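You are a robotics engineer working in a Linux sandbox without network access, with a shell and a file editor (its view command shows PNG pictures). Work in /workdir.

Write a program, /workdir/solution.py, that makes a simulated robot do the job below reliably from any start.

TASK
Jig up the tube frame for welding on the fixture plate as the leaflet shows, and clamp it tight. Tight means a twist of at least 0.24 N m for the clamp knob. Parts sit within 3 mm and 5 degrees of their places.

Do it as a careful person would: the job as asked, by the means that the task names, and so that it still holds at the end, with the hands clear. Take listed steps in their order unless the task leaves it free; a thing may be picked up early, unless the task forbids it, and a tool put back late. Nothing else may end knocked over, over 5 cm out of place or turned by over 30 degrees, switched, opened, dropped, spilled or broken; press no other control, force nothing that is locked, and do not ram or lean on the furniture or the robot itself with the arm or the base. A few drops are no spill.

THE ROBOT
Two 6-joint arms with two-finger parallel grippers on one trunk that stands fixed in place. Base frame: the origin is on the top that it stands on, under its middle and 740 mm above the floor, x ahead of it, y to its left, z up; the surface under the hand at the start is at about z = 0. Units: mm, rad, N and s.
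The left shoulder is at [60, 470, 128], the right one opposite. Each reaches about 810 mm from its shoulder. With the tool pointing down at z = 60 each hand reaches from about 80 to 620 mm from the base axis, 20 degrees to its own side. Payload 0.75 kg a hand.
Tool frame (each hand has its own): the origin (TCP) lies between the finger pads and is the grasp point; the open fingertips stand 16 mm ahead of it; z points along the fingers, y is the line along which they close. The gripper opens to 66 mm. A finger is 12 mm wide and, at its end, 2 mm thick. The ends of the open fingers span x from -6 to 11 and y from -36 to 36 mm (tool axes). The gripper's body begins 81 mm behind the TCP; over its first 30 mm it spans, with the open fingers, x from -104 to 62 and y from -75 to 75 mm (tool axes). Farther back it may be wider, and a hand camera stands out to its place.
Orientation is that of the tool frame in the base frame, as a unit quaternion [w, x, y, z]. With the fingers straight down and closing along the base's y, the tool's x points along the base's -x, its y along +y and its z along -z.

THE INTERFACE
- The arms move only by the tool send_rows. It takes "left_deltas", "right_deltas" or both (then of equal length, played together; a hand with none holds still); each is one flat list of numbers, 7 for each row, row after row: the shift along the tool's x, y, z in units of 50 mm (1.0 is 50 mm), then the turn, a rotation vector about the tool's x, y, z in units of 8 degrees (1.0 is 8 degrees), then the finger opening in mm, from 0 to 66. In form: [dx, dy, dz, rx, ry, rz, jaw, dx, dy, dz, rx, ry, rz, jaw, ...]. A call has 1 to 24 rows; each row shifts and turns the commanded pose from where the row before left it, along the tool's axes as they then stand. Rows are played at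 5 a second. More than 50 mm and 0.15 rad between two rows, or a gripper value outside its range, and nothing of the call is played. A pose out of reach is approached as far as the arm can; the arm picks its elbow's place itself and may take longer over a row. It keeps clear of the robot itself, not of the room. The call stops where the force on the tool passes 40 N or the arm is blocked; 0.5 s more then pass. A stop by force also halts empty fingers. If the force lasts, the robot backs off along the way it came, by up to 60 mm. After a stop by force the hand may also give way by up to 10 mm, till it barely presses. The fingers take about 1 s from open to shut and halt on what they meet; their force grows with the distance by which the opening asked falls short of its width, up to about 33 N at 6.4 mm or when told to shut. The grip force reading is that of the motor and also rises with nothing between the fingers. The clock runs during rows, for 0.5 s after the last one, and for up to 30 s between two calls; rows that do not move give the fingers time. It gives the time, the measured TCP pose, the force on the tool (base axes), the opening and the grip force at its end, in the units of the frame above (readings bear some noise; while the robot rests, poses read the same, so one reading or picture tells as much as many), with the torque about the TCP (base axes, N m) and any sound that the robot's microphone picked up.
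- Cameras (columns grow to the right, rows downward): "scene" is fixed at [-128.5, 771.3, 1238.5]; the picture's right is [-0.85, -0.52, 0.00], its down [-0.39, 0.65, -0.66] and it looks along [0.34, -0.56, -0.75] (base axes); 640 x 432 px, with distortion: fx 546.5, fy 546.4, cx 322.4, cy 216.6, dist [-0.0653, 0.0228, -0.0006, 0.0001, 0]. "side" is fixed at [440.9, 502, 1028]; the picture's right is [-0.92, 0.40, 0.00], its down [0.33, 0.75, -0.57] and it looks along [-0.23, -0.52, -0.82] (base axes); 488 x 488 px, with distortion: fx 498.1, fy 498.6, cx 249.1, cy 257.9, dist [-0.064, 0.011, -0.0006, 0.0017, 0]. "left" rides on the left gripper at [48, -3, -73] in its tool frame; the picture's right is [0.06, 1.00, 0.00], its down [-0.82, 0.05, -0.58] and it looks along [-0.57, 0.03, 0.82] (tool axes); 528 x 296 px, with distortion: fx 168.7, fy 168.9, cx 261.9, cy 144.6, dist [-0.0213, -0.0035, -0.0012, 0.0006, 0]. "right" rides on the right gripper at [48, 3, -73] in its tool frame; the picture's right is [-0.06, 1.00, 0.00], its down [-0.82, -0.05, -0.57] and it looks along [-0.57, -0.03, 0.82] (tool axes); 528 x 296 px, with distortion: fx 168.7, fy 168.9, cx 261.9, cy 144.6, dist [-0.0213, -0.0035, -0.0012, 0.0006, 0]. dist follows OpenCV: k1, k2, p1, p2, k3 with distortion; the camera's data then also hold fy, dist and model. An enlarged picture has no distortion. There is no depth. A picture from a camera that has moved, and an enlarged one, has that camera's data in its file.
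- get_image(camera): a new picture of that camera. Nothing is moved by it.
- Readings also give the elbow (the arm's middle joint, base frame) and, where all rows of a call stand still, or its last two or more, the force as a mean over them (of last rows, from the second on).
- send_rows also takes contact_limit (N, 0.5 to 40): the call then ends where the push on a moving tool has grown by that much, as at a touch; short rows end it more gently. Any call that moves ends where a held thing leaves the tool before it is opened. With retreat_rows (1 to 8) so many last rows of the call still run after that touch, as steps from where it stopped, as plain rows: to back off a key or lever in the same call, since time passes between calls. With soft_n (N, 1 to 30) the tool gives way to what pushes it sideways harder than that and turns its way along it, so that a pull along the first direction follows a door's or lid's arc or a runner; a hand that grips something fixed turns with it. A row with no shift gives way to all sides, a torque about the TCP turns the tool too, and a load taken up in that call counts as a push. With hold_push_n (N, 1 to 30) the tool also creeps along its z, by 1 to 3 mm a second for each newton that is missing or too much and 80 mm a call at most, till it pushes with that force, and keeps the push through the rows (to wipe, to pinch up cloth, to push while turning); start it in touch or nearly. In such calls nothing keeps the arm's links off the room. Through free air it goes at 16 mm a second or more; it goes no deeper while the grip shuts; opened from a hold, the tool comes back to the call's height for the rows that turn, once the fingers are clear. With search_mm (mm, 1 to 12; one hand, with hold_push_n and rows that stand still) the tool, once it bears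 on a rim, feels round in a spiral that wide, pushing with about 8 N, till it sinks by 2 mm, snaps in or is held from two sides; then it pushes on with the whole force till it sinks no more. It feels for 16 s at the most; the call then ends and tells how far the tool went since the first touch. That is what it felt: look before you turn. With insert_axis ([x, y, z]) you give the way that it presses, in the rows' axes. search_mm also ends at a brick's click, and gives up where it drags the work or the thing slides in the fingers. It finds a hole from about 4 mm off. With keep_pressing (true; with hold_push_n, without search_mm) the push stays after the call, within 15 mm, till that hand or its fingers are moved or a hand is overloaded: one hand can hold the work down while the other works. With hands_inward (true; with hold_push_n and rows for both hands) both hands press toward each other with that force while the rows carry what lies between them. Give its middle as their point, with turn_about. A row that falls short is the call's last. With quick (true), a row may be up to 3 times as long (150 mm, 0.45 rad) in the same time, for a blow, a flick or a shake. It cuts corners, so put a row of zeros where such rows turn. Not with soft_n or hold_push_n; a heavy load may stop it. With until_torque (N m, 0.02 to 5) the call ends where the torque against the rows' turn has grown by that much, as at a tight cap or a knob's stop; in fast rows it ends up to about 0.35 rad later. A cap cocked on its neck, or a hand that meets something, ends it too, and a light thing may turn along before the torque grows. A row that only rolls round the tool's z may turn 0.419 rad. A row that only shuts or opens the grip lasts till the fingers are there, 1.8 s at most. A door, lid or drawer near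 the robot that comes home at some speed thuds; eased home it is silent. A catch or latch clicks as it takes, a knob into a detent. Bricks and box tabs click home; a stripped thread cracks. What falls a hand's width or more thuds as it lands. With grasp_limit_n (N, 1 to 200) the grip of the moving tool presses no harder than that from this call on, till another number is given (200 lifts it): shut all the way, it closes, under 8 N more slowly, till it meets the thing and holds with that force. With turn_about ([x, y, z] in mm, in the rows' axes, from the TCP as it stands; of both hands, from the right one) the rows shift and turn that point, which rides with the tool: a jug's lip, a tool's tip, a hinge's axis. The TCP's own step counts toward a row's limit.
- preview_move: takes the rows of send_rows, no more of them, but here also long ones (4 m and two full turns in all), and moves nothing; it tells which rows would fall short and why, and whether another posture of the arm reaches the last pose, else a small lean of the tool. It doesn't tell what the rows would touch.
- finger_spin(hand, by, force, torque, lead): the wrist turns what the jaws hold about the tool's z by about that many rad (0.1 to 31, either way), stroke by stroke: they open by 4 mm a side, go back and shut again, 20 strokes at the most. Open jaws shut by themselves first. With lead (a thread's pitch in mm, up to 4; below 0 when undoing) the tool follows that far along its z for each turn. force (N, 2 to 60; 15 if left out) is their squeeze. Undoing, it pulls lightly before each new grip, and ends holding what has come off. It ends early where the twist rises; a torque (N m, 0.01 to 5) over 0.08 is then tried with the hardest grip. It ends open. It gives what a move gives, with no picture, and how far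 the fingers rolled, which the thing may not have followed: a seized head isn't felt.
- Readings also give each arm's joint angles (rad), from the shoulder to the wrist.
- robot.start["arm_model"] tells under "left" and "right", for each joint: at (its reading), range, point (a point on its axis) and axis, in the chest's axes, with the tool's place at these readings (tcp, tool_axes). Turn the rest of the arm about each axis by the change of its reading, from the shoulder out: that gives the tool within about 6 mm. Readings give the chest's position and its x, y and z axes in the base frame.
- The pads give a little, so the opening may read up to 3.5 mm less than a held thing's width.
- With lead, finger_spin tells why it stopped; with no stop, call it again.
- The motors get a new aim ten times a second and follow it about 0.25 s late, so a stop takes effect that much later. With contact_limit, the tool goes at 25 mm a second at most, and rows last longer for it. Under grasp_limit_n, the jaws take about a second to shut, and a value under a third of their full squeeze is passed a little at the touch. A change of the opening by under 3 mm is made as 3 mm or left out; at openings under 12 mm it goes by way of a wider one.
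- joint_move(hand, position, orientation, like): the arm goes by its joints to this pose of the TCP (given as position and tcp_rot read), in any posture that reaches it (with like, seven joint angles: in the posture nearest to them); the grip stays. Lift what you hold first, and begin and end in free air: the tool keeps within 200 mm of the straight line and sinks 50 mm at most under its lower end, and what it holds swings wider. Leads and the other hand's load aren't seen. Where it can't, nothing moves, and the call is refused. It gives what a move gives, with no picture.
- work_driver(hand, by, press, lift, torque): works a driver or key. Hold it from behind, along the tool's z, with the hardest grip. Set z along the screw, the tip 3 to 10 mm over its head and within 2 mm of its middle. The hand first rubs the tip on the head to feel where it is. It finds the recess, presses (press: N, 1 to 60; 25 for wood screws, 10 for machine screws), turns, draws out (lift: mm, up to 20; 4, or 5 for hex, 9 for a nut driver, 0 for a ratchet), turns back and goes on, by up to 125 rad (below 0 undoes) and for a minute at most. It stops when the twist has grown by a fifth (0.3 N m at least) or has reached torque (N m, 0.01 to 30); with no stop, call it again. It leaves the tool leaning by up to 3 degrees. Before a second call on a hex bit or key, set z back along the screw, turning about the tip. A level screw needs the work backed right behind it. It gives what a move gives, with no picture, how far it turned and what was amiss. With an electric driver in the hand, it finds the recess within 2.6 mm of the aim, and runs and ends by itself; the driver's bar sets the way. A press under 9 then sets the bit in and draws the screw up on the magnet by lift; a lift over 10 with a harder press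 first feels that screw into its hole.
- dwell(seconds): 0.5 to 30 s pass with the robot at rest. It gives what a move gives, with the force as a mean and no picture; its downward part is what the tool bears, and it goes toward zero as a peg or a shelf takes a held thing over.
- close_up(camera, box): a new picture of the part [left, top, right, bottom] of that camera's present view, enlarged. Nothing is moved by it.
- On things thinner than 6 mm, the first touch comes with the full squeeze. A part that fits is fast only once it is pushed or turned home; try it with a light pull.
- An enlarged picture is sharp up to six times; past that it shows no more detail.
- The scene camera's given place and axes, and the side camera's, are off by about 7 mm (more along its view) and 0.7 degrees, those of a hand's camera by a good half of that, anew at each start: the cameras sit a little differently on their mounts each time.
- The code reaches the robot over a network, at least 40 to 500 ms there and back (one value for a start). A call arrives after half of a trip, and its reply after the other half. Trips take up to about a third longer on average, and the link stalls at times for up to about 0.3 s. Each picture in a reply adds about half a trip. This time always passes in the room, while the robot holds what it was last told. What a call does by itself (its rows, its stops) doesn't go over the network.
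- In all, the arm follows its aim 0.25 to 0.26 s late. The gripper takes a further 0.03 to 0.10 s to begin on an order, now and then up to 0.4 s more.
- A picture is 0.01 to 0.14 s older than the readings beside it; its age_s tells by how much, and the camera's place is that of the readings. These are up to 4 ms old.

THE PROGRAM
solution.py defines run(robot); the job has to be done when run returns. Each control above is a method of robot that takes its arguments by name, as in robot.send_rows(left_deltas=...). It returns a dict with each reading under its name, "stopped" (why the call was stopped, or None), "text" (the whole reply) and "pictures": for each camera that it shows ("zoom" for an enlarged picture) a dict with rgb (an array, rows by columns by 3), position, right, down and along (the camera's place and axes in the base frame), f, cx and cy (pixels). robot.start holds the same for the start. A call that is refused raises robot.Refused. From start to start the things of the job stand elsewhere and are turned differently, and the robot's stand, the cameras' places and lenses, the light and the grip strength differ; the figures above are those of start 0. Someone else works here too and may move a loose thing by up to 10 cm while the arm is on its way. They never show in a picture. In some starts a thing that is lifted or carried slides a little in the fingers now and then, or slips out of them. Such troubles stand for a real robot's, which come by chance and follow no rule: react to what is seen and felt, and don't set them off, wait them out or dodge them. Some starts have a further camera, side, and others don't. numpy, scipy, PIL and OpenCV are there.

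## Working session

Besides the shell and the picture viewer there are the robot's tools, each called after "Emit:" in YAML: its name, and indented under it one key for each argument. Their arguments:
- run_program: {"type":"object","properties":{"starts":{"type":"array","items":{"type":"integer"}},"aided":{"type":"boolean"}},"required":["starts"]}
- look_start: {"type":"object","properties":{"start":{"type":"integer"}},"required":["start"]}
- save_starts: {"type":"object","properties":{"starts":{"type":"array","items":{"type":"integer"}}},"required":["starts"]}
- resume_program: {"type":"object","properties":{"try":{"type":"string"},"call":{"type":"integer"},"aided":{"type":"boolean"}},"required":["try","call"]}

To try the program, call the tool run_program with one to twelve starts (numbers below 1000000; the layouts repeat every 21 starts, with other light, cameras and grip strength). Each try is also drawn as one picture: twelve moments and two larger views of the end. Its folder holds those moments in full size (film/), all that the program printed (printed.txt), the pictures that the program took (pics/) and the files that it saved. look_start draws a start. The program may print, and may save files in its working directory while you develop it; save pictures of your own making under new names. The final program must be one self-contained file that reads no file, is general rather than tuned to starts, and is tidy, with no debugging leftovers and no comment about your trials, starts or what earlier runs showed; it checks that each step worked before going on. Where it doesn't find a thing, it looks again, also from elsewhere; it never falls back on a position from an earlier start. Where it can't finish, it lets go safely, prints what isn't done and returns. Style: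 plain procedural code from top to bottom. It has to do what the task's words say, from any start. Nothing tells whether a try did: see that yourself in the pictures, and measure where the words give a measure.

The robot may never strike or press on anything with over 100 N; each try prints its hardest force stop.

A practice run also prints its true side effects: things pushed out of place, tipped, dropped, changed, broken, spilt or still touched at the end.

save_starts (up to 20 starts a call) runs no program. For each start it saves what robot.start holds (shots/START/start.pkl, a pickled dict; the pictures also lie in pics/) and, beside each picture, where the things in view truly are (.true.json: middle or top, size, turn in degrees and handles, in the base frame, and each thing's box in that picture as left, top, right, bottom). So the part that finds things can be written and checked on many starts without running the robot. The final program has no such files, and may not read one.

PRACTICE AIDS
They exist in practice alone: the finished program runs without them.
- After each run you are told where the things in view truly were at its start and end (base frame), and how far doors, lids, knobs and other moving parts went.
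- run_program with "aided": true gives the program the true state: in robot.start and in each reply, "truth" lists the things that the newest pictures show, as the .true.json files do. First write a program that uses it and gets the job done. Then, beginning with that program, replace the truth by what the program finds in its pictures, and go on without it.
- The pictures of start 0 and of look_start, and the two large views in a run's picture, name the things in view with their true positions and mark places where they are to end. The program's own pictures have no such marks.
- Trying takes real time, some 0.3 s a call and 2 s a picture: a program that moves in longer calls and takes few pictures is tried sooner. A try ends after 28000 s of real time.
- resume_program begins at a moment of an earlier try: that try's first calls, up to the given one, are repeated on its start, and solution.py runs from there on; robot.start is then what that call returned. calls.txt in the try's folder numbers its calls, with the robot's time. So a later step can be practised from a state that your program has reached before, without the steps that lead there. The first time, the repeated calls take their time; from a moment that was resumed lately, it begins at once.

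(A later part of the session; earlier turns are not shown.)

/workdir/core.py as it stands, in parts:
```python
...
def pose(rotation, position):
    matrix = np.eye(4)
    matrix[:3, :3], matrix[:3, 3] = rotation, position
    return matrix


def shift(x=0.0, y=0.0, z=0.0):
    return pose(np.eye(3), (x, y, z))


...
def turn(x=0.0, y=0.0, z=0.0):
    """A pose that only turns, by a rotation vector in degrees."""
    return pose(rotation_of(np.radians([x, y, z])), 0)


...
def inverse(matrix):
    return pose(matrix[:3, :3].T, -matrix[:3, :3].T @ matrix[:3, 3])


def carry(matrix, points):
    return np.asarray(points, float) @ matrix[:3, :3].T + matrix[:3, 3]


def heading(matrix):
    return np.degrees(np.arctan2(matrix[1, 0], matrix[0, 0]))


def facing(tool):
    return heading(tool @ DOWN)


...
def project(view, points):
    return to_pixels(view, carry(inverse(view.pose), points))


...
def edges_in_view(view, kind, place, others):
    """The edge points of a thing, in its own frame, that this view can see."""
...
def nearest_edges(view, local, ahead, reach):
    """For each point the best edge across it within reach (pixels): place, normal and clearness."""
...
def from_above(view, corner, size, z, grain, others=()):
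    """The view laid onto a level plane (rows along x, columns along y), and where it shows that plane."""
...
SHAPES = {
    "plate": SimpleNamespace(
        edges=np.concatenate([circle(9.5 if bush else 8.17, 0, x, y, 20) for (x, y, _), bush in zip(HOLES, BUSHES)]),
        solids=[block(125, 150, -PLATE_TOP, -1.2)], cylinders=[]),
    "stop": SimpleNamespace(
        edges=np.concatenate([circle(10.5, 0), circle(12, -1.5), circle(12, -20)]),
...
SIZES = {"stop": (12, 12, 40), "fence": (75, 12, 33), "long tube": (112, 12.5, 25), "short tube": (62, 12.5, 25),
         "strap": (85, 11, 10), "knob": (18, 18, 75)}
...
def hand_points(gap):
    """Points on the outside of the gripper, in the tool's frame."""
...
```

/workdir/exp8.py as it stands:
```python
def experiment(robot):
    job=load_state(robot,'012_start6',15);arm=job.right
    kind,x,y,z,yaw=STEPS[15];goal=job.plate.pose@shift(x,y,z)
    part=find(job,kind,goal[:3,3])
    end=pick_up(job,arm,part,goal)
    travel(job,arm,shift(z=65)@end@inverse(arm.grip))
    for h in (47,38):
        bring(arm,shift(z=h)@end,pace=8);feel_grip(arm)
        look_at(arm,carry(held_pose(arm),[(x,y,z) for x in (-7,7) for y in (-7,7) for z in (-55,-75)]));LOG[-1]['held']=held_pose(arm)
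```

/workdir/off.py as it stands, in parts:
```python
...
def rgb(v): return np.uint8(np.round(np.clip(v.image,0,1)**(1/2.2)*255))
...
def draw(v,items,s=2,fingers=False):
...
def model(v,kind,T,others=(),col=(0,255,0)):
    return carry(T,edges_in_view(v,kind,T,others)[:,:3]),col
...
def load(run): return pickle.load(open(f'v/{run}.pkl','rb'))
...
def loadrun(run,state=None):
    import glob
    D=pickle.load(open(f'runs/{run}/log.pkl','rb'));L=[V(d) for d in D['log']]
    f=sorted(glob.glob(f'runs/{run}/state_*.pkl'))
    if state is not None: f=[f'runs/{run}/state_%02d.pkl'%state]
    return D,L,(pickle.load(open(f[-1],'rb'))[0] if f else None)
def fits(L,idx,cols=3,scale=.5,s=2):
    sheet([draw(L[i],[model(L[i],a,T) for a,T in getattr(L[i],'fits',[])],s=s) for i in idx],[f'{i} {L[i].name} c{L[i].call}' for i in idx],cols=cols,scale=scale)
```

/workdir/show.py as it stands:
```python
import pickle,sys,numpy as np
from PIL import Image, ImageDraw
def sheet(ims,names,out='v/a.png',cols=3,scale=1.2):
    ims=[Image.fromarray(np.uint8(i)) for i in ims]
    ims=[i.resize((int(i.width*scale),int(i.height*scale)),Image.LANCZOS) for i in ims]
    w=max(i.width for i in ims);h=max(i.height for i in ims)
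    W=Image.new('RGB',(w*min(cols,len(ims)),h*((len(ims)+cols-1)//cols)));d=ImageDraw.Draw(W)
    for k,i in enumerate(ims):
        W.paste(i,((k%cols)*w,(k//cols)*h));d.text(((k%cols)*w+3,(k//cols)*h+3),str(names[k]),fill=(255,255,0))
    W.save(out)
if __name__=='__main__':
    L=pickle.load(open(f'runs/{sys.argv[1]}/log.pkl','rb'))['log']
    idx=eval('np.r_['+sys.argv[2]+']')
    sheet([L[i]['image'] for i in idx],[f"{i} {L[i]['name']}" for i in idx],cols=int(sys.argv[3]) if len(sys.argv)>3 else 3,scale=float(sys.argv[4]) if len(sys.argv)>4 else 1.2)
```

Emit:
run_program:
  starts: [0]

```text
start 0: the program ran to its end; ended at 47 s after 252 calls; force stops 0; side effects: none; picture: runs/019_start0/film.png
truly, at the start (base frame, mm): round stop middle [419.0, -424.0, 23.0], turned -91.0 degrees; round stop middle [418.0, -481.0, 23.0], turned -91.0 degrees; round stop middle [416.0, -538.0, 23.0], turned -91.0 degrees; round stop middle [474.0, -425.0, 23.0], turned -91.0 degrees; round stop middle [473.0, -482.0, 23.0], turned -91.0 degrees; round stop middle [471.0, -539.0, 23.0], turned -91.0 degrees; fence bar middle [299.0, -421.0, 20.0], turned -91.0 degrees; fence bar middle [298.0, -478.0, 20.0], turned -91.0 degrees; long tube middle [295.0, -5.0, 13.0], turned 0.0 degrees; long tube middle [223.0, 57.0, 13.0], turned -2.0 degrees; short tube middle [238.0, 118.0, 13.0], turned -3.0 degrees; short tube middle [391.0, 150.0, 13.0], turned 33.0 degrees; short tube middle [166.0, 172.0, 13.0], turned 6.0 degrees; clamp strap middle [453.0, -17.0, 5.0], turned -79.0 degrees; clamp strap middle [466.0, -264.0, 5.0], turned -99.0 degrees; clamp knob middle [251.0, -540.0, 41.0], turned -91.0 degrees
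truly, at the end (base frame, mm): round stop middle [419.0, -424.0, 23.0], turned -91.0 degrees; round stop middle [418.0, -481.0, 23.0], turned -91.0 degrees; round stop middle [416.0, -538.0, 23.0], turned -91.0 degrees; round stop middle [474.0, -425.0, 23.0], turned -91.0 degrees; round stop middle [473.0, -482.0, 23.0], turned -91.0 degrees; round stop middle [471.0, -539.0, 23.0], turned -91.0 degrees; fence bar middle [299.0, -421.0, 20.0], turned -91.0 degrees; fence bar middle [298.0, -478.0, 20.0], turned -91.0 degrees; long tube middle [295.0, -5.0, 13.0], turned 0.0 degrees; long tube middle [223.0, 57.0, 13.0], turned -2.0 degrees; short tube middle [238.0, 118.0, 13.0], turned -3.0 degrees; short tube middle [391.0, 150.0, 13.0], turned 33.0 degrees; short tube middle [166.0, 172.0, 13.0], turned 6.0 degrees; clamp strap middle [453.0, -17.0, 5.0], turned -79.0 degrees; clamp strap middle [466.0, -264.0, 5.0], turned -99.0 degrees; clamp knob middle [251.0, -540.0, 41.0], turned -91.0 degrees
{'stopped': None, 'text': "right hand would fall short: row 6, 7, 8, 9, 10, 11, 12, 13, 14, 15, 16, 17, 18, 19, 20, 21, 22, 23 (row 6: the arm would meet the robot's body; short by 12.0 mm and 0.0 rad; no clear posture reaches the last pose from here)", 'right hand would fall short': "row 6, 7, 8, 9, 10, 11, 12, 13, 14, 15, 16, 17, 18, 19, 20, 21, 22, 23 (row 6: the arm would meet the robot's body; short by 12.0 mm and 0.0 rad; no clear posture reaches the last pose from here)", 'pictures': {}}
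right hand would fall short: row 14, 15, 16, 17, 18, 19, 20, 21, 22, 23 (row 14: the arm would meet the robot's body; short by 4.0 mm and 0.0 rad; no clear posture reaches the last pose from here)
```

```bash
cd /workdir && cat > an21.py <<'E'
from off import *
import re,collections
D=pickle.load(open('runs/019_start0/log.pkl','rb'))
T=collections.defaultdict(list)
for name,yaw,pitch,z,y,t in D['more']['prev']:
    m=re.search(r'\(row (\d+): ([^;]*); short by ([\d.]+)',t['text'])
    if m:
        x=260-10*(int(m[1])-1)+float(m[3]); w=m[2]
        s='%4.0f%s'%(x,'' if 'body' in w else '?')
    else: s='   -'
    T[(name,yaw,pitch,z)].append(s)
last=None
for k,v in T.items():
    if k[:2]!=last: print();print(k[0][0],'%4d'%k[1],end=' ')
    last=k[:2]
    print('|p%d z%d'%k[2:],*v,end=' ')
print(set(re.search(r'\(row (\d+): ([^;]*);',t['text'])[2] for *_,t in D['more']['prev'] if '(row' in t['text']))
E
python3 an21.py
```

```text
r    0 |p-20 z20  204  221  239  256 |p-20 z120  204  222  240  258 |p0 z20  135  153  170  187 |p0 z120  136  154  171  267? |p0 z220  137  155  172  317? |p20 z20   66   85  102  268? |p20 z120   67   85  104  297? 
r   45 |p-20 z20  173  190  208  225 |p-20 z120  174  191  209  226 |p0 z20  135  153  171  189 |p0 z120  136  155  172  267? |p0 z220  139  155  174  319? |p20 z20   99  116  134  311? |p20 z120   99  117  135  335? 
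r   90 |p-20 z20  119  137  154  172 |p-20 z120  120  137  155  173 |p0 z20  135  153  170  187 |p0 z120  136  154  171  268? |p0 z220  137  155  172  319? |p20 z20  152  169  186  314? |p20 z120  152  170  187  338? 
r  135 |p-20 z20   75   93  111  127 |p-20 z120   76   94  111  129 |p0 z20  136  154  171  189 |p0 z120  138  155  172  268? |p0 z220  139  157  174  320? |p20 z20  195  213  230  276? |p20 z120  196  214  231  307? 
r  -45 |p-20 z20  195  212  230  272? |p-20 z120  195  213  231  297? |p0 z20  135  153  171  189 |p0 z120  136  155  172  268? |p0 z220  139  155  174  318? |p20 z20   75   92  110  128 |p20 z120   76   94  112  129 
r  -90 |p-20 z20  152  169  186  310? |p-20 z120  152  170  187  332? |p0 z20  135  153  170  187 |p0 z120  136  154  171  267? |p0 z220  137  155  172  318? |p20 z20  119  136  154  172 |p20 z120  120  137  155  173 
r -135 |p-20 z20  300?  320?  340?  365? |p-20 z120  296?  316?  338?  361? |p0 z20  302?  324?  346?  369? |p0 z120  298?  318?  341?  364? |p0 z220  295?  316?  338?  361? |p20 z20  304?  329?  351?  375? |p20 z120  299?  321?  345?  369? 
l    0 |p0 z20  135  153  171  189 |p0 z120  137  155  172  269? 
l  -45 |p0 z20  136  154  171  189 |p0 z120  137  155  172  268? 
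l  -90 |p0 z20  136  154  171  189 |p0 z120  137  155  172  269? 
l -135 |p0 z20  136  154  171  189 |p0 z120  138  155  172  268? 
l   45 |p0 z20  136  154  171  189 |p0 z120  137  155  172  269? 
l   90 |p0 z20  136  154  171  189 |p0 z120  137  155  172  269? 
l  135 |p0 z20  301?  321?  341?  364? |p0 z120  297?  316?  337?  358? {'joint 6 at its end (1 is at the shoulder)', "the arm would meet the robot's body", 'the arm is stretched', 'joint 2 at its end (1 is at the shoulder)', 'joint 5 at its end (1 is at the shoulder)'}
```

```bash
cd /workdir && grep -n "FAIL\|TROUBLE" runs/018_start5/notes.txt | cut -c1-220; awk '/STATE 14 /,/STATE 15 /' runs/018_start5/notes.txt | cut -c1-140; cat an16.py
```

```text
241:355 TROUBLE right stopped in row 12 (right hand): the arm was blocked (forearm on something outside); the co [301.1 -485.3 139.0] 55.9 rows 15 stopped in row 12 (right hand): the arm was blocked (forearm on something
242:355 FAIL knob stopped in row 12 (right hand): the arm was blocked (forearm on something outsid call 479
243:357 TROUBLE right stopped in row 3 (right hand): the arm was blocked (forearm on something outside); the com [300.6 -482.6 172.8] 55.9 rows 5 stopped in row 3 (right hand): the arm was blocked (forearm on something o
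244:357 FAIL knob stopped in row 3 (right hand): the arm was blocked (forearm on something outside call 483
245:357 TROUBLE right stopped in row 3 (right hand): the arm was blocked (forearm on something outside); the com [298.8 -482.9 172.2] 55.9 rows 5 stopped in row 3 (right hand): the arm was blocked (forearm on something o
246:357 FAIL knob stopped in row 3 (right hand): the arm was blocked (forearm on something outside call 485
247:357 TROUBLE right stopped in row 3 (right hand): the arm was blocked (forearm on something outside); the com [298.9 -481.2 173.0] 55.9 rows 5 stopped in row 3 (right hand): the arm was blocked (forearm on something o
248:357 FAIL knob stopped in row 3 (right hand): the arm was blocked (forearm on something outside call 487
249:357 TROUBLE right stopped in row 3 (right hand): the arm was blocked (forearm on something outside); the com [298.2 -480.2 173.3] 55.9 rows 5 stopped in row 3 (right hand): the arm was blocked (forearm on something o
250:357 FAIL knob stopped in row 3 (right hand): the arm was blocked (forearm on something outside call 489
251:357 TROUBLE right stopped in row 3 (right hand): the arm was blocked (forearm on something outside); the com [296.3 -481.0 171.9] 55.9 rows 5 stopped in row 3 (right hand): the arm was blocked (forearm on something o
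252:357 FAIL knob stopped in row 3 (right hand): the arm was blocked (forearm on something outside call 491
340 STATE 14 call 454
341 examine strap sh0.99 n304 #114
342 examine strap sh0.99 n302 #116
346 grasp strap [-0.1 0.5 0.3] [-0.6 1.1 -0.4 -0.0 0.2 0.1] 21.8 pitch 0 yaw 92
346 grip strap sh0.99 n95 #117 [-0.0 1.0 0.3 -0.0 0.3 0.1] / 0.99 0.99
349 bring strap [0.2 0.2 -0.2 0.2 -0.7 -0.6] 1.3
349 trim plate sh1.00 n27 #118 [-0.1 0.4 0.1 0.0 -0.0 -0.0]
349 SLID strap sh0.77 n72 #119 [2.3 -0.2 -0.3 0.0 -0.7 -0.2] / 0.68 0.77
350 bring strap [0.6 0.6 -1.5 0.6 -0.6 -0.6] 0.8
351 bring strap [-0.4 -0.1 2.6 -0.4 -0.6 2.2] 13.7
351 seated strap [-0.4 -0.3 -0.1 -0.1 0.1 -0.2]
355 measure strap sh1.00 n172 #120 [0.3 -0.7 0.9 -0.1 -0.0 0.3] [-0.3 -74.3 35.9]
355 STATE 15 call 478
from off import *
import core
core.DEBUG=lambda *a:None
D,L,job=loadrun(sys.argv[1],0);o=''
for kind,x,y,z,yaw in STEPS:
    goal=job.plate.pose@shift(x,y,z)@turn(z=yaw);part=find(job,kind,goal[:3,3]);t=time.time();arm=job.right;p=plan_grasp(job,arm,part,goal)
    if p is None: arm=job.left;g=free_spot(job,part);p=plan_grasp(job,arm,part,g);o+=' LEFT'+str(g[:2,3])
    g,op,e=p;f=part.pose;vp=viewpoint(arm,kind,f,g)
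    print(kind,f[:2,3].round(),o,'yaw %d->%d'%(facing(f@g),facing(e@g)),'pitch %d'%np.degrees(np.arcsin(g[2,0])),g[:3,3].round(),op,'view',(vp[:3,3]-(f@g)[:3,3]).round(),'%.1fs'%(time.time()-t),'room',room_for_fingers(job,kind,f@g,part)[0].__round__(1),room_for_fingers(job,kind,e@g,part)[0].__round__(1));o=''
    job.loose=[q for q in job.loose if q is not part];job.placed.append(thing(kind,goal))
```

```bash
cd /workdir && awk '/STATE 13 /,/STATE 14 /' runs/018_start5/notes.txt | cut -c1-140; python3 - <<'E'
from off import *
D,L,job=loadrun('018_start5',15)
print([(p.kind,p.pose[:3,3].round()) for p in job.loose],job.right.wall)
for c in D['calls'][354:357]: print(c['aim'][:3,3].round(),c['true'][:3,3].round(),c['angles'].round(2),c['r']['right_elbow'])
print([(i,v.name,v.call) for i,v in enumerate(L)][-14:])
ims=[draw(L[i],[model(L[i],a,T) for a,T in getattr(L[i],'fits',[])],s=2) for i in (111,112,113,119)]
ims.append(cv2.resize(rgb(L[121]),None,fx=1.4,fy=1.4))
sheet([cv2.resize(i,(640,380)) for i in ims],['111','112','113','119','scene'],cols=3,scale=.8)
E
```

```text
325 STATE 13 call 433
326 examine strap sh1.00 n307 #108
331 grasp strap [-1.2 -0.1 -0.2] [0.5 1.4 -0.1 -0.1 0.2 0.0] 21.8 pitch 0 yaw 80
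331 grip strap sh1.00 n105 #109 [-0.1 1.3 -0.1 0.0 0.1 0.0] / 1.00 1.00
334 bring strap [-0.9 0.5 -0.8 -0.9 -0.0 -0.9] 1.9
334 trim plate sh0.89 n25 #110 [0.1 0.0 0.0 -0.0 0.0 -0.0]
334 grip strap sh1.00 n105 #111 [1.8 -0.5 0.4 0.0 0.0 0.0] / 1.00 1.00
335 bring strap [-0.2 0.7 -1.3 -0.2 0.3 -1.9] 2.3
336 bring strap [0.2 0.5 1.4 0.2 0.3 1.6] 14.3
336 seated strap [0.1 0.4 -1.0 0.1 -0.0 -0.1]
340 measure strap sh0.97 n167 #112 [0.2 0.6 -0.6 -0.0 -0.2 -0.1] [0.2 75.6 34.4]
340 STATE 14 call 454
[('knob', array([ 322., -544.,   75.])), ('knob', array([ 250., -544.,   75.]))] -700
[ 245. -275.  154.] [ 253. -280.  149.] [ 0.78 -0.26  2.12  0.04  1.27  0.85] [46.0, -483.9, 433.1]
[ 304. -479.  141.] [ 302. -486.  139.] [-0.45 -0.3   2.27  0.53  1.32 -1.76] [32.0, -456.9, 431.9]
[ 306. -478.  183.] [ 303. -484.  172.] [-0.45 -0.34  2.19  0.53  1.43 -1.72] [21.2, -451.0, 430.8]
[(113, 'strap', 341), (114, 'strap', 341), (115, 'strap', 342), (116, 'strap', 342), (117, 'strap', 346), (118, 'strap', 349), (119, 'strap', 349), (120, 'strap', 355), (121, 'scene knob', 355), (122, 'scene knob', 357), (123, 'scene knob', 357), (124, 'scene knob', 357), (125, 'scene knob', 357), (126, 'scene knob', 357)]
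```

View /workdir/v/a.png

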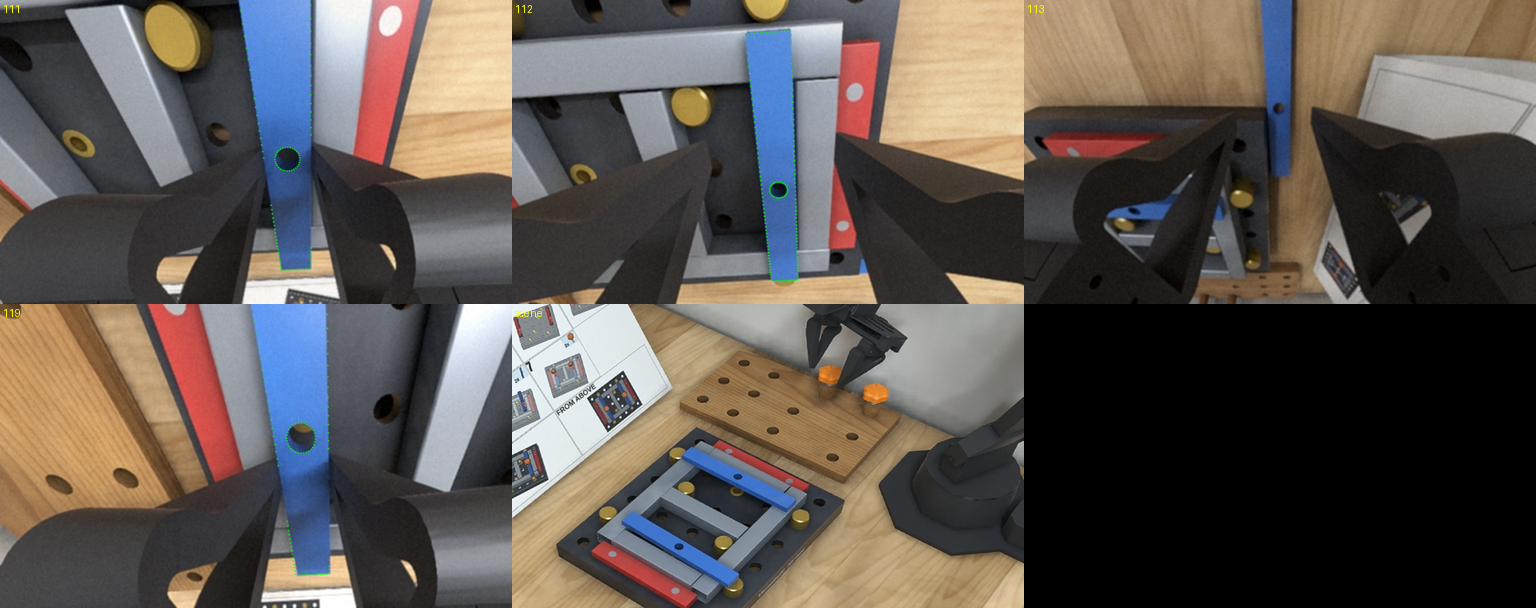

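```bash
cd /workdir && python3 - <<'E'
from off import *
D,L,job=loadrun('018_start5',14)
print([(p.kind,p.pose[:3,3].round(),round(heading(p.pose))) for p in job.loose])
st=[p for p in job.placed if p.kind=='strap'][0]
for i,c in list(enumerate(D['calls']))[339:351]:
    g=c['r']['right_finger_gap'];pts=carry(inverse(st.pose)@c['true'],hand_points(g));sol=SHAPES['strap'].solids[0]
    print(i+1,c['n'],c['true'][:3,3].round(),'%.0f'%facing(c['true']),g,c['r']['right_force'],'%.1f'%(pts@sol[:,:3].T+sol[:,3]).max(1).min())
ims=[draw(L[i],[model(L[i],'strap',st.pose,col=(255,255,0))],s=2) for i in (113,115,117,118)]
sheet([cv2.resize(i,(640,360)) for i in ims],['113','115','117','118'],cols=2,scale=1)
E
```

```text
[('knob', array([ 322., -544.,   75.]), 0), ('knob', array([ 250., -544.,   75.]), 0), ('strap', array([443., -49.,  10.]), -87)]
340 4 [ 253. -129.  147.] -1 44.0 [6.3, 10.1, 0.4] 64.0
341 13 [441. -39.  89.] -87 44.0 [-15.2, -16.9, -3.1] 59.8
342 25 [ 446. -104.   83.] 92 44.0 [12.9, 12.7, 0.6] 23.4
343 3 [442. -40.  38.] 92 28.9 [-15.4, -15.8, -2.4] 41.2
344 4 [445. -37.  32.] 92 28.9 [-2.8, -2.5, 2.5] 43.4
345 5 [444. -37.  17.] 92 28.5 [11.1, 11.1, 14.8] 42.8
346 1 [445. -37.  17.] 92 21.8 [-6.9, -10.1, 4.4] 43.7
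347 4 [443. -40.  17.] 92 21.5 [-0.4, 0.6, -7.7] 42.2
348 16 [ 320. -281.  107.] -1 21.8 [8.4, 7.8, -2.8] 104.1
349 5 [ 321. -281.   87.] -1 21.8 [1.7, 0.4, 1.3] 100.4
350 6 [ 323. -281.   75.] -1 21.8 [-0.2, 0.0, 0.8] 89.4
351 4 [ 324. -280.   74.] -1 21.8 [-2.3, -3.1, 13.7] 88.2
```

View /workdir/v/a.png

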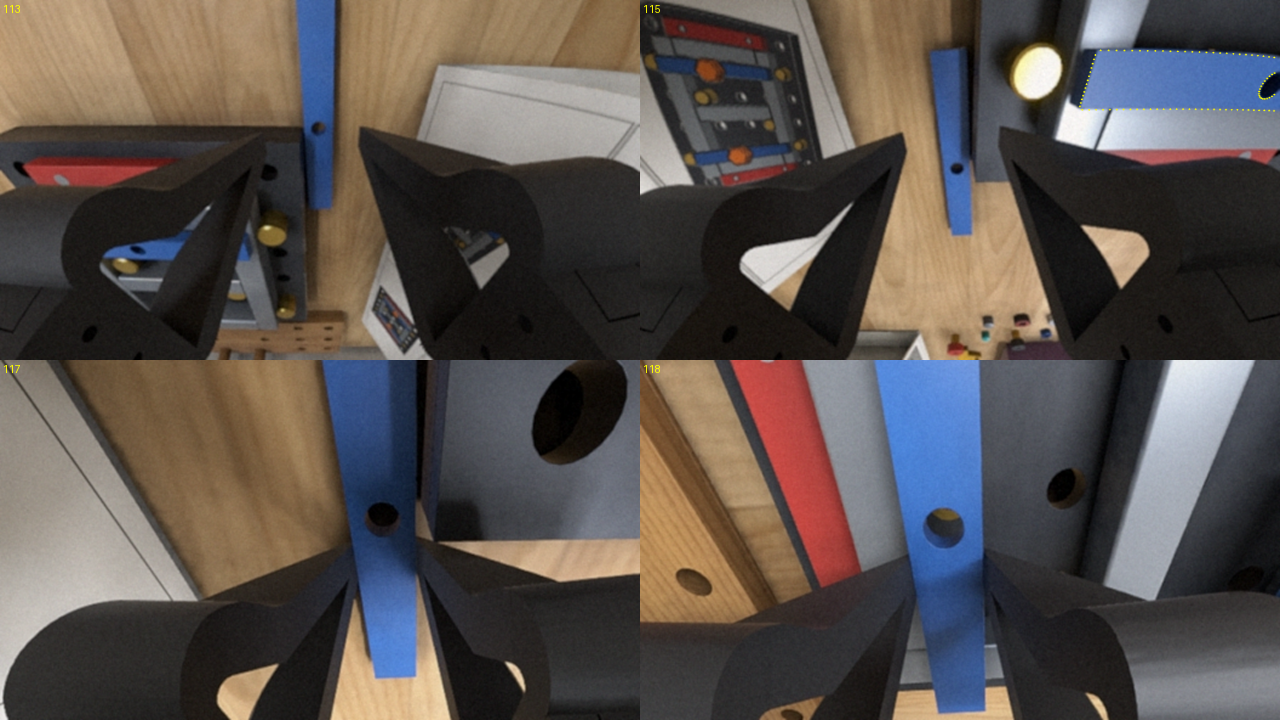

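```bash
cd /workdir && python3 - <<'E'
from off import *
ims=[];lab=[]
for s in range(6):
    if s==4: continue
    D,L,job=loadrun(f'018_start{s}',0)
    v=[v for v in L if hasattr(v,'tool') and v.tool[1,3]<-430 and v.image.shape[1]==528][0]
    top,seen=from_above(v,np.array([180.,-700]),(340,200),0,2)
    t=np.uint8(255*np.clip(top,0,1)**(1/2.2));t[~seen]//=3
    im=cv2.resize(rgb(v),(420,236));t=cv2.resize(t,(140,236))
    ims.append(np.hstack([im,t]));lab.append(f'{s} {job.right.wall}');print(s,job.right.wall,v.tool[:3,3].round(),v.white)
sheet(ims,lab,cols=2,scale=1)
E
```

```text
0 -582.0 [ 331. -481.  191.] [-0.21  0.    0.2 ]
1 -590.0 [ 329. -482.  192.] [-0.12  0.    0.09]
2 -700 [ 329. -482.  192.] [-0.03  0.    0.03]
3 -700 [ 330. -481.  188.] [ 0.1   0.   -0.03]
5 -700 [ 329. -480.  191.] [-0.05  0.    0.15]
```

View /workdir/v/a.png

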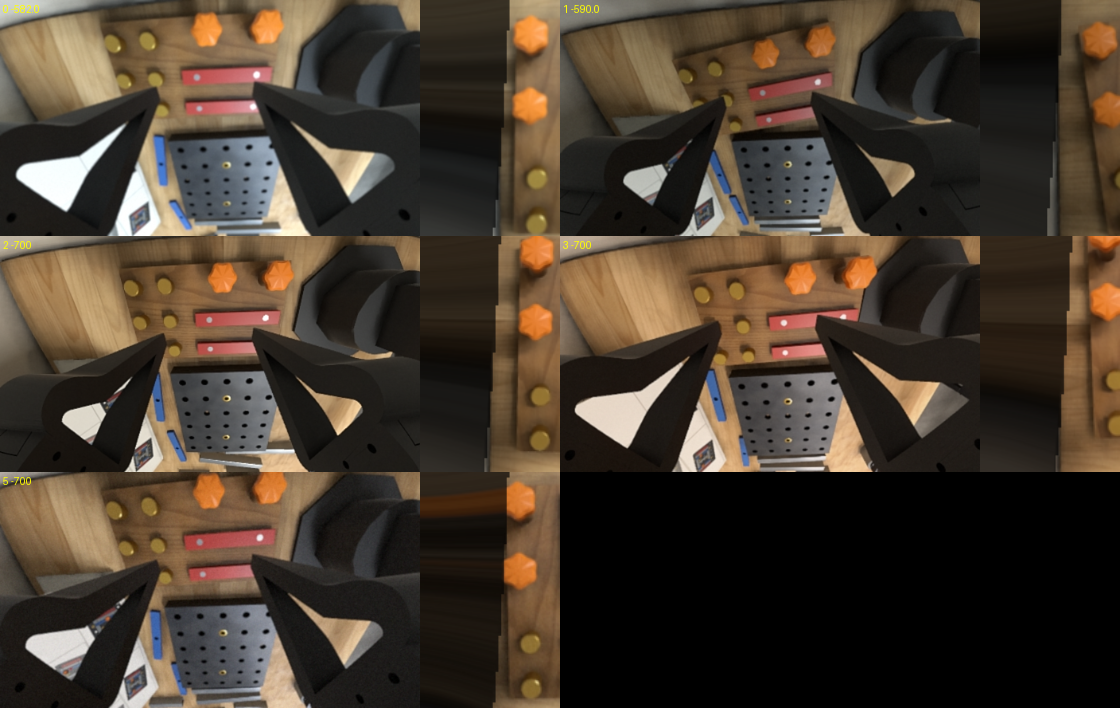

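```bash
cd /workdir && for s in 0 1 2 3 5; do grep SLID runs/018_start$s/notes.txt | sed "s/^/$s: /" | cut -c1-100; done; awk '/STATE 10 /,0' runs/018_start3/notes.txt | cut -c1-130 | head -40
```

```text
0: 126 SLID stop sh0.67 n36 #52 [3.4 -0.2 -4.6 0.0 -4.9 0.0] / 0.27 0.67
0: 129 SLID stop sh0.93 n66 #54 [-1.5 -0.5 3.7 -0.1 5.1 -0.0] / 0.61 0.93
1: 46 SLID stop sh0.97 n65 #28 [0.2 -1.4 -0.5 0.0 0.1 -0.0] / 0.43 0.97
1: 67 SLID stop sh0.82 n55 #34 [0.0 -1.4 -0.4 -0.0 0.1 -0.0] / 0.31 0.82
1: 108 SLID stop sh0.88 n59 #46 [0.3 -1.2 -0.6 -0.1 0.1 -0.0] / 0.38 0.88
1: 170 SLID fence sh0.85 n112 #64 [-0.1 0.2 1.1 -0.0 -1.0 0.2] / 0.76 0.85
1: 186 SLID long tube sh0.97 n102 #70 [0.4 0.4 3.3 0.0 -2.1 -0.2] / 0.72 0.97
1: 189 SLID long tube sh0.82 n84 #72 [-0.1 -1.5 -1.7 -0.0 0.9 0.2] / 0.30 0.82
2: 70 SLID stop sh0.89 n64 #34 [-0.8 1.3 1.7 -0.1 -0.3 0.0] / 0.32 0.89
2: 109 SLID stop sh0.91 n64 #46 [-0.7 1.1 1.5 -0.1 -0.1 0.0] / 0.34 0.91
2: 127 SLID stop sh0.91 n60 #52 [-1.1 1.1 2.0 0.0 -0.0 0.0] / 0.68 0.91
2: 145 SLID fence sh0.86 n118 #58 [-0.4 -0.3 1.9 -0.0 -1.5 -0.1] / 0.66 0.86
3: 69 SLID stop sh0.94 n67 #34 [2.0 -0.6 -1.6 -0.2 0.1 -0.0] / 0.23 0.94
3: 107 SLID stop sh0.88 n61 #46 [0.4 -0.6 -1.9 0.1 0.1 -0.0] / 0.78 0.88
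3: 184 SLID long tube sh0.87 n90 #72 [-0.4 -1.5 -0.9 -0.0 0.5 0.3] / 0.32 0.87
3: 210 SLID long tube sh0.94 n93 #80 [0.9 -0.3 -1.2 -0.0 3.9 0.0] / 0.70 0.94
3: 231 SLID short tube sh0.85 n79 #84 [-1.0 0.1 2.4 -0.0 -1.2 -0.1] / 0.68 0.85
3: 246 SLID short tube sh0.81 n75 #87 [-0.6 1.0 2.4 0.0 -0.6 -0.1] / 0.52 0.81
3: 269 SLID short tube sh0.81 n76 #93 [-0.8 -0.2 4.0 -0.0 -2.1 -0.2] / 0.59 0.81
3: 282 SLID short tube sh0.77 n72 #96 [-1.9 0.8 2.4 -0.0 -0.5 -0.3] / 0.41 0.77
3: 292 SLID short tube sh0.86 n81 #100 [-1.8 -0.3 2.9 -0.0 -1.0 -0.2] / 0.63 0.86
3: 306 SLID short tube sh0.74 n70 #103 [-1.0 0.7 7.5 0.0 -4.8 0.2] / 0.55 0.74
3: 309 SLID short tube sh0.84 n77 #105 [4.3 0.2 -6.3 -0.0 2.4 -0.1] / 0.64 0.84
3: 315 SLID short tube sh0.92 n85 #107 [-5.7 0.1 -1.2 -0.0 6.5 0.0] / 0.57 0.92
3: 321 SLID short tube sh0.92 n85 #109 [1.5 0.4 -0.1 -0.0 3.6 -0.1] / 0.70 0.92
3: 327 SLID short tube sh0.87 n80 #111 [-1.4 -0.0 -0.4 -0.0 3.3 -0.2] / 0.45 0.87
3: 333 SLID short tube sh0.90 n83 #113 [-0.1 -0.3 0.5 -0.0 4.4 -0.1] / 0.54 0.90
5: 47 SLID stop sh0.85 n58 #28 [-0.3 1.2 -0.1 -0.0 -0.1 -0.0] / 0.36 0.85
5: 110 SLID stop sh0.81 n59 #48 [0.9 0.2 5.9 0.1 12.2 -0.0] / 0.34 0.81
5: 162 SLID fence sh0.66 n85 #64 [0.1 0.6 3.5 -0.0 -2.2 0.0] / 0.56 0.66
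5: 165 SLID fence sh0.86 n107 #66 [0.4 0.1 -3.3 -0.0 1.7 0.2] / 0.62 0.86
5: 180 SLID long tube sh0.93 n89 #70 [0.4 0.5 3.3 0.0 -1.8 -0.2] / 0.76 0.93
5: 206 SLID long tube sh0.94 n91 #78 [-0.2 0.1 3.1 -0.0 -1.6 -0.1] / 0.69 0.94
5: 227 SLID short tube sh0.90 n78 #82 [-1.4 -0.4 2.6 0.0 -1.9 0.1] / 0.67 0.90
5: 241 SLID short tube sh0.75 n68 #85 [-0.9 0.7 3.2 0.0 -1.3 -0.0] / 0.60 0.75
5: 244 SLID short tube sh0.83 n73 #87 [0.3 0.0 -3.3 -0.0 0.7 0.1] / 0.75 0.83
5: 263 SLID short tube sh0.84 n59 #91 [-2.1 -0.7 3.3 0.0 -0.2 0.0] / 0.41 0.84
5: 277 SLID short tube sh0.72 n64 #94 [-0.8 0.5 4.0 -0.0 -2.1 -0.1] / 0.31 0.72
5: 280 SLID short tube sh0.83 n73 #96 [0.1 0.2 -3.9 -0.0 2.9 0.1] / 0.67 0.83
5: 298 SLID short tube sh0.94 n83 #100 [-1.2 -0.6 3.0 0.0 -1.7 -0.3] / 0.64 0.94
5: 312 SLID short tube sh0.77 n70 #103 [-1.6 0.4 1.9 0.0 -0.6 0.1] / 0.61 0.77
5: 349 SLID strap sh0.77 n72 #119 [2.3 -0.2 -0.3 0.0 -0.7 -0.2] / 0.68 0.77
224 STATE 10 call 307
226 examine short tube sh0.85 n193 #83
231 grasp short tube [-1.7 0.1 0.0] [1.7 0.5 -0.1 -0.1 0.2 0.3] 24.5 pitch 0 yaw 3
231 SLID short tube sh0.85 n79 #84 [-1.0 0.1 2.4 -0.0 -1.2 -0.1] / 0.68 0.85
234 bring short tube [0.2 0.9 0.1 0.2 0.8 -0.2] 2.8
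235 bring short tube [0.8 -1.0 1.6 0.8 -1.2 1.6] 4.8
240 examine short tube sh0.71 n161 #86
246 grasp short tube [-0.6 -1.3 0.7] [0.7 -1.7 -0.9 0.1 0.2 -0.1] 24.5 pitch 0 yaw -0
246 SLID short tube sh0.81 n75 #87 [-0.6 1.0 2.4 0.0 -0.6 -0.1] / 0.52 0.81
249 bring short tube [1.1 -0.9 1.8 1.1 -0.4 2.5] 3.2
249 trim plate sh0.96 n54 #88 [0.3 0.2 0.5 -0.0 -0.0 0.0]
249 grip short tube sh0.75 n70 #89 [0.2 -0.1 0.0 -0.0 -0.0 0.3] / 0.75 0.75
250 bring short tube [0.0 1.9 2.2 0.0 1.8 2.4] 2.9
251 bring short tube [-2.1 0.5 -0.7 -2.1 0.2 -1.3] -8.1
252 bring short tube [-1.6 1.0 1.9 -1.6 1.0 1.5] 2.4
253 bring short tube [-0.0 1.2 0.2 -0.0 1.5 0.3] 2.5
254 bring short tube [-2.0 -0.1 -0.1 -2.0 -0.1 -0.7] -2.9
255 bring short tube [-0.2 2.6 1.4 -0.2 2.4 1.5] -2.0
256 bring short tube [-0.1 1.9 0.8 -0.1 1.5 1.1] 2.6
257 bring short tube [-0.7 1.4 1.7 -0.7 1.0 2.2] 4.9
257 seated short tube [-0.8 1.2 -0.5 -0.0 -0.2 -0.1]
261 measure short tube sh0.43 n42 #90 [-0.7 0.2 0.2 0.2 0.1 1.5] [-0.7 -99.1 25.2]
261 STATE 11 call 353
263 examine short tube sh0.89 n202 #92
269 grasp short tube [-1.2 0.7 0.8] [0.8 1.2 -1.1 -0.2 0.1 0.1] 24.5 pitch 0 yaw 23
269 SLID short tube sh0.81 n76 #93 [-0.8 -0.2 4.0 -0.0 -2.1 -0.2] / 0.59 0.81
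272 bring short tube [1.9 -0.5 -3.4 1.9 -0.7 -3.2] 2.9
273 bring short tube [1.2 -0.5 1.4 1.2 -0.7 1.4] 3.4
278 examine short tube sh0.91 n187 #95
282 grasp short tube [-0.6 0.5 -1.0] [0.3 0.4 0.6 -0.2 0.1 -0.1] 24.5 pitch 0 yaw -0
282 SLID short tube sh0.77 n72 #96 [-1.9 0.8 2.4 -0.0 -0.5 -0.3] / 0.41 0.77
283 TROUBLE right the short tube slipped out of the fingers [282.0 -182.0 127.1] 0.0 rows 10 stopped in row 8 (right hand): the he
283 FAIL short tube the short tube slipped out of the fingers call 382
287 examine short tube sh0.76 n157 #99
292 grasp short tube [-0.9 1.5 0.4] [0.5 1.2 -1.4 0.0 0.3 -0.0] 24.5 pitch 0 yaw 4
292 SLID short tube sh0.86 n81 #100 [-1.8 -0.3 2.9 -0.0 -1.0 -0.2] / 0.63 0.86
295 bring short tube [1.1 1.2 -4.9 1.1 1.7 -4.9] 3.4
296 bring short tube [0.4 0.3 0.7 0.4 0.8 0.7] 9.9
301 examine short tube sh0.82 n186 #102
306 grasp short tube [1.2 0.2 -1.2] [-0.3 0.6 1.1 0.0 0.3 0.2] 24.5 pitch 0 yaw 0
```

```bash
cd /workdir && python3 - <<'E'
from off import *
ims=[];lab=[]
for s,i,e in ((3,84,83),(3,93,92),(5,82,81),(5,70,69),(1,70,69),(2,58,57)):
    D,L,job=loadrun(f'018_start{s}',0)
    k,T=L[e].fits[0];v=L[i]
    ims.append(draw(v,[(model(v,k,T)[0][::2],(0,255,0))],s=2));lab.append(f'{s} {i} {k}')
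sheet(ims,lab,cols=2,scale=.75)
E
```

```text
(no output)
```

View /workdir/v/a.png

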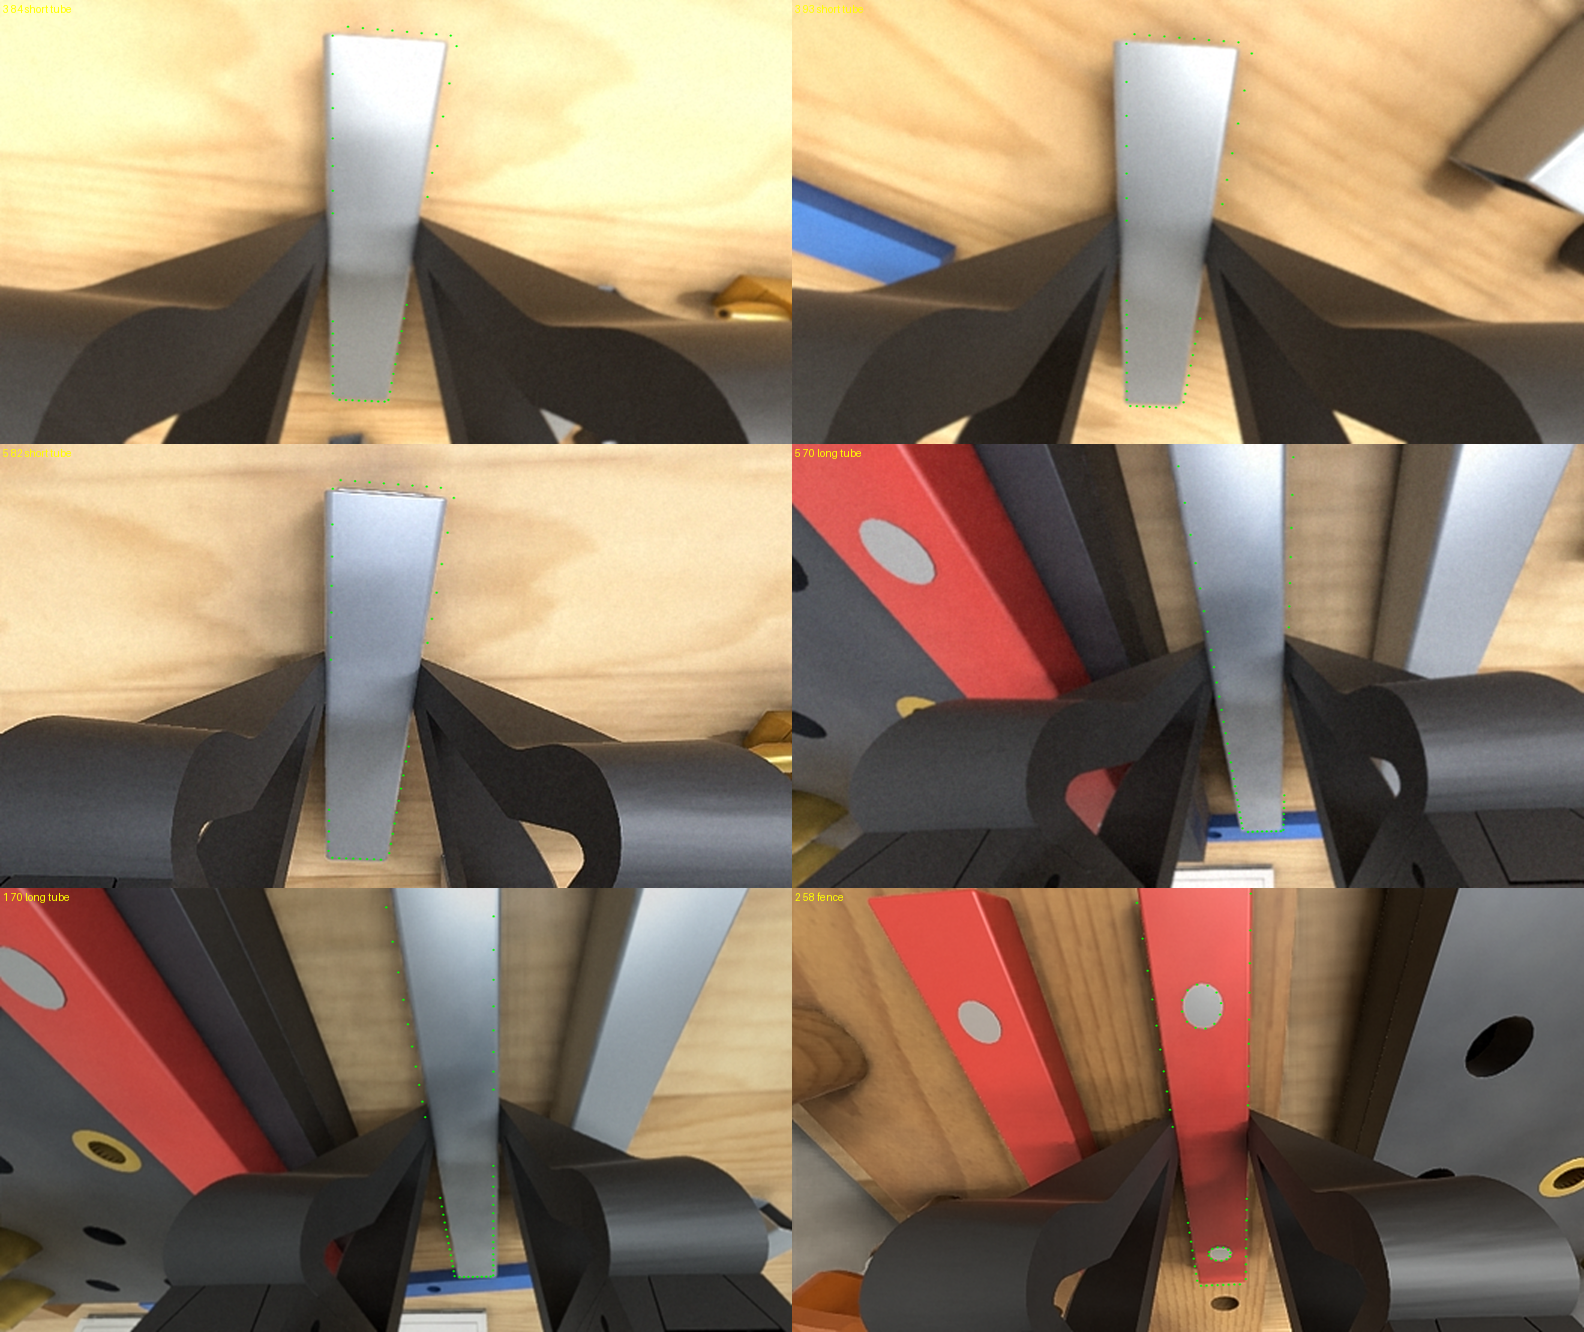

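```bash
cd /workdir && cat > an22.py <<'E'
from off import *
import collections
R=collections.defaultdict(list)
def fitsize(v,k,T):
    hl,hw=SIZES[k][0],{'strap':11}.get(k,12)
    E=edges_in_view(v,k,T,())
    E=E[(np.abs(np.abs(E[:,0])-hl)<1e-6)|(np.abs(np.abs(E[:,1])-hw)<1e-6)]
    def pts(p):
        P=E[:,:3]*[1+p[3]/hl,1+p[4]/hw,1]
        return carry(T@shift(p[0],p[1])@turn(z=p[2]),P)
    p=np.zeros(5)
    for reach in (3,2,1,.6):
        P=pts(p);loc=carry(inverse(v.pose),P);ah=carry(inverse(v.pose),P+.1*E[:,3:]@T[:3,:3].T)
        span=max(1.5,round(2*reach*v.focal[0]/np.median(loc[:,2]))/2)
        f,n,c=nearest_edges(v,loc,ah,span)
        r=least_squares(lambda p:np.r_[((f-project(v,pts(p)))*n).sum(1)*c,p*.02],p,loss='cauchy',f_scale=span/3);p=r.x
    ends=[((E[:,0]*s>hl-1e-6)&(c>.3)).sum() for s in (-1,1)]
    return p,min(ends)>4,np.median(loc[:,2])
for run in ['018_start%d'%s for s in (0,1,2,3,5)]+['012_start6']:
    D,L,job=loadrun(run,0);last=None
    N=open(f'runs/{run}/notes.txt').read().split('\n')
    for j,l in enumerate(N):
        w=l.split()
        if len(w)>2 and w[1]=='examine' and w[2] in('fence','long','short','strap'):
            i=int(l.split('#')[1].split()[0]);k,T=L[i].fits[0]
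            p,both,d=fitsize(L[i-1],k,T);R[k,'wide'].append((p[3] if both else np.nan,p[4],d))
            p,both,d=fitsize(L[i],k,T);R[k,'zoom'].append((p[3] if both else np.nan,p[4],d))
            if ' grasp ' in N[j+1]:
                p,both,d=fitsize(L[i+1],k,T);R[k,'grip'].append((p[3] if both else np.nan,p[4],d))
for k,v in sorted(R.items()):
    v=np.array(v);print(k,len(v),'dl %.2f+-%.2f'%(np.nanmedian(v[:,0]),np.nanstd(v[:,0])),'dw %.2f+-%.2f'%(np.median(v[:,1]),np.std(v[:,1])),'dist %.0f'%np.median(v[:,2]))
E
python3 an22.py 2>/dev/null; python3 - <<'E'
import json,glob
T=json.load(open(glob.glob('/workdir/shots/0/**/*scene.true.json',recursive=True)[0]))
T=T['things'] if isinstance(T,dict) else T
seen=set()
for t in T:
    if t['name'] not in seen: seen.add(t['name']);print({k:t[k] for k in t if k in('name','size','foot_top_z')})
E
```

```text
('fence', 'grip') 12 dl nan+-nan dw -0.18+-0.17 dist 113
('fence', 'wide') 12 dl 0.20+-0.42 dw -0.30+-0.10 dist 169
('fence', 'zoom') 12 dl nan+-nan dw -0.19+-0.05 dist 155
('long tube', 'grip') 8 dl nan+-nan dw 0.02+-0.08 dist 115
('long tube', 'wide') 8 dl 0.27+-0.77 dw -0.28+-0.09 dist 190
('long tube', 'zoom') 8 dl nan+-nan dw -0.06+-0.11 dist 155
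('short tube', 'grip') 18 dl -0.72+-0.40 dw -0.05+-0.19 dist 104
('short tube', 'wide') 22 dl -0.17+-0.81 dw -0.21+-0.14 dist 155
('short tube', 'zoom') 22 dl -0.00+-0.71 dw -0.06+-0.19 dist 153
('strap', 'grip') 4 dl nan+-nan dw -0.01+-0.04 dist 113
('strap', 'wide') 6 dl -0.06+-0.07 dw -0.16+-0.03 dist 169
('strap', 'zoom') 6 dl nan+-nan dw -0.04+-0.02 dist 159
{'name': 'round stop', 'size': [24.0, 24.0, 34.0], 'foot_top_z': [6.0, 40.0]}
{'name': 'fence bar', 'size': [24.0, 150.0, 27.0], 'foot_top_z': [6.0, 33.0]}
{'name': 'long tube', 'size': [224.0, 25.0, 25.0], 'foot_top_z': [0.0, 25.0]}
{'name': 'short tube', 'size': [124.0, 25.0, 25.0], 'foot_top_z': [0.0, 25.0]}
{'name': 'clamp strap', 'size': [170.0, 22.0, 10.0], 'foot_top_z': [0.0, 10.0]}
{'name': 'clamp knob', 'size': [36.0, 36.0, 68.0], 'foot_top_z': [7.0, 75.0]}
```

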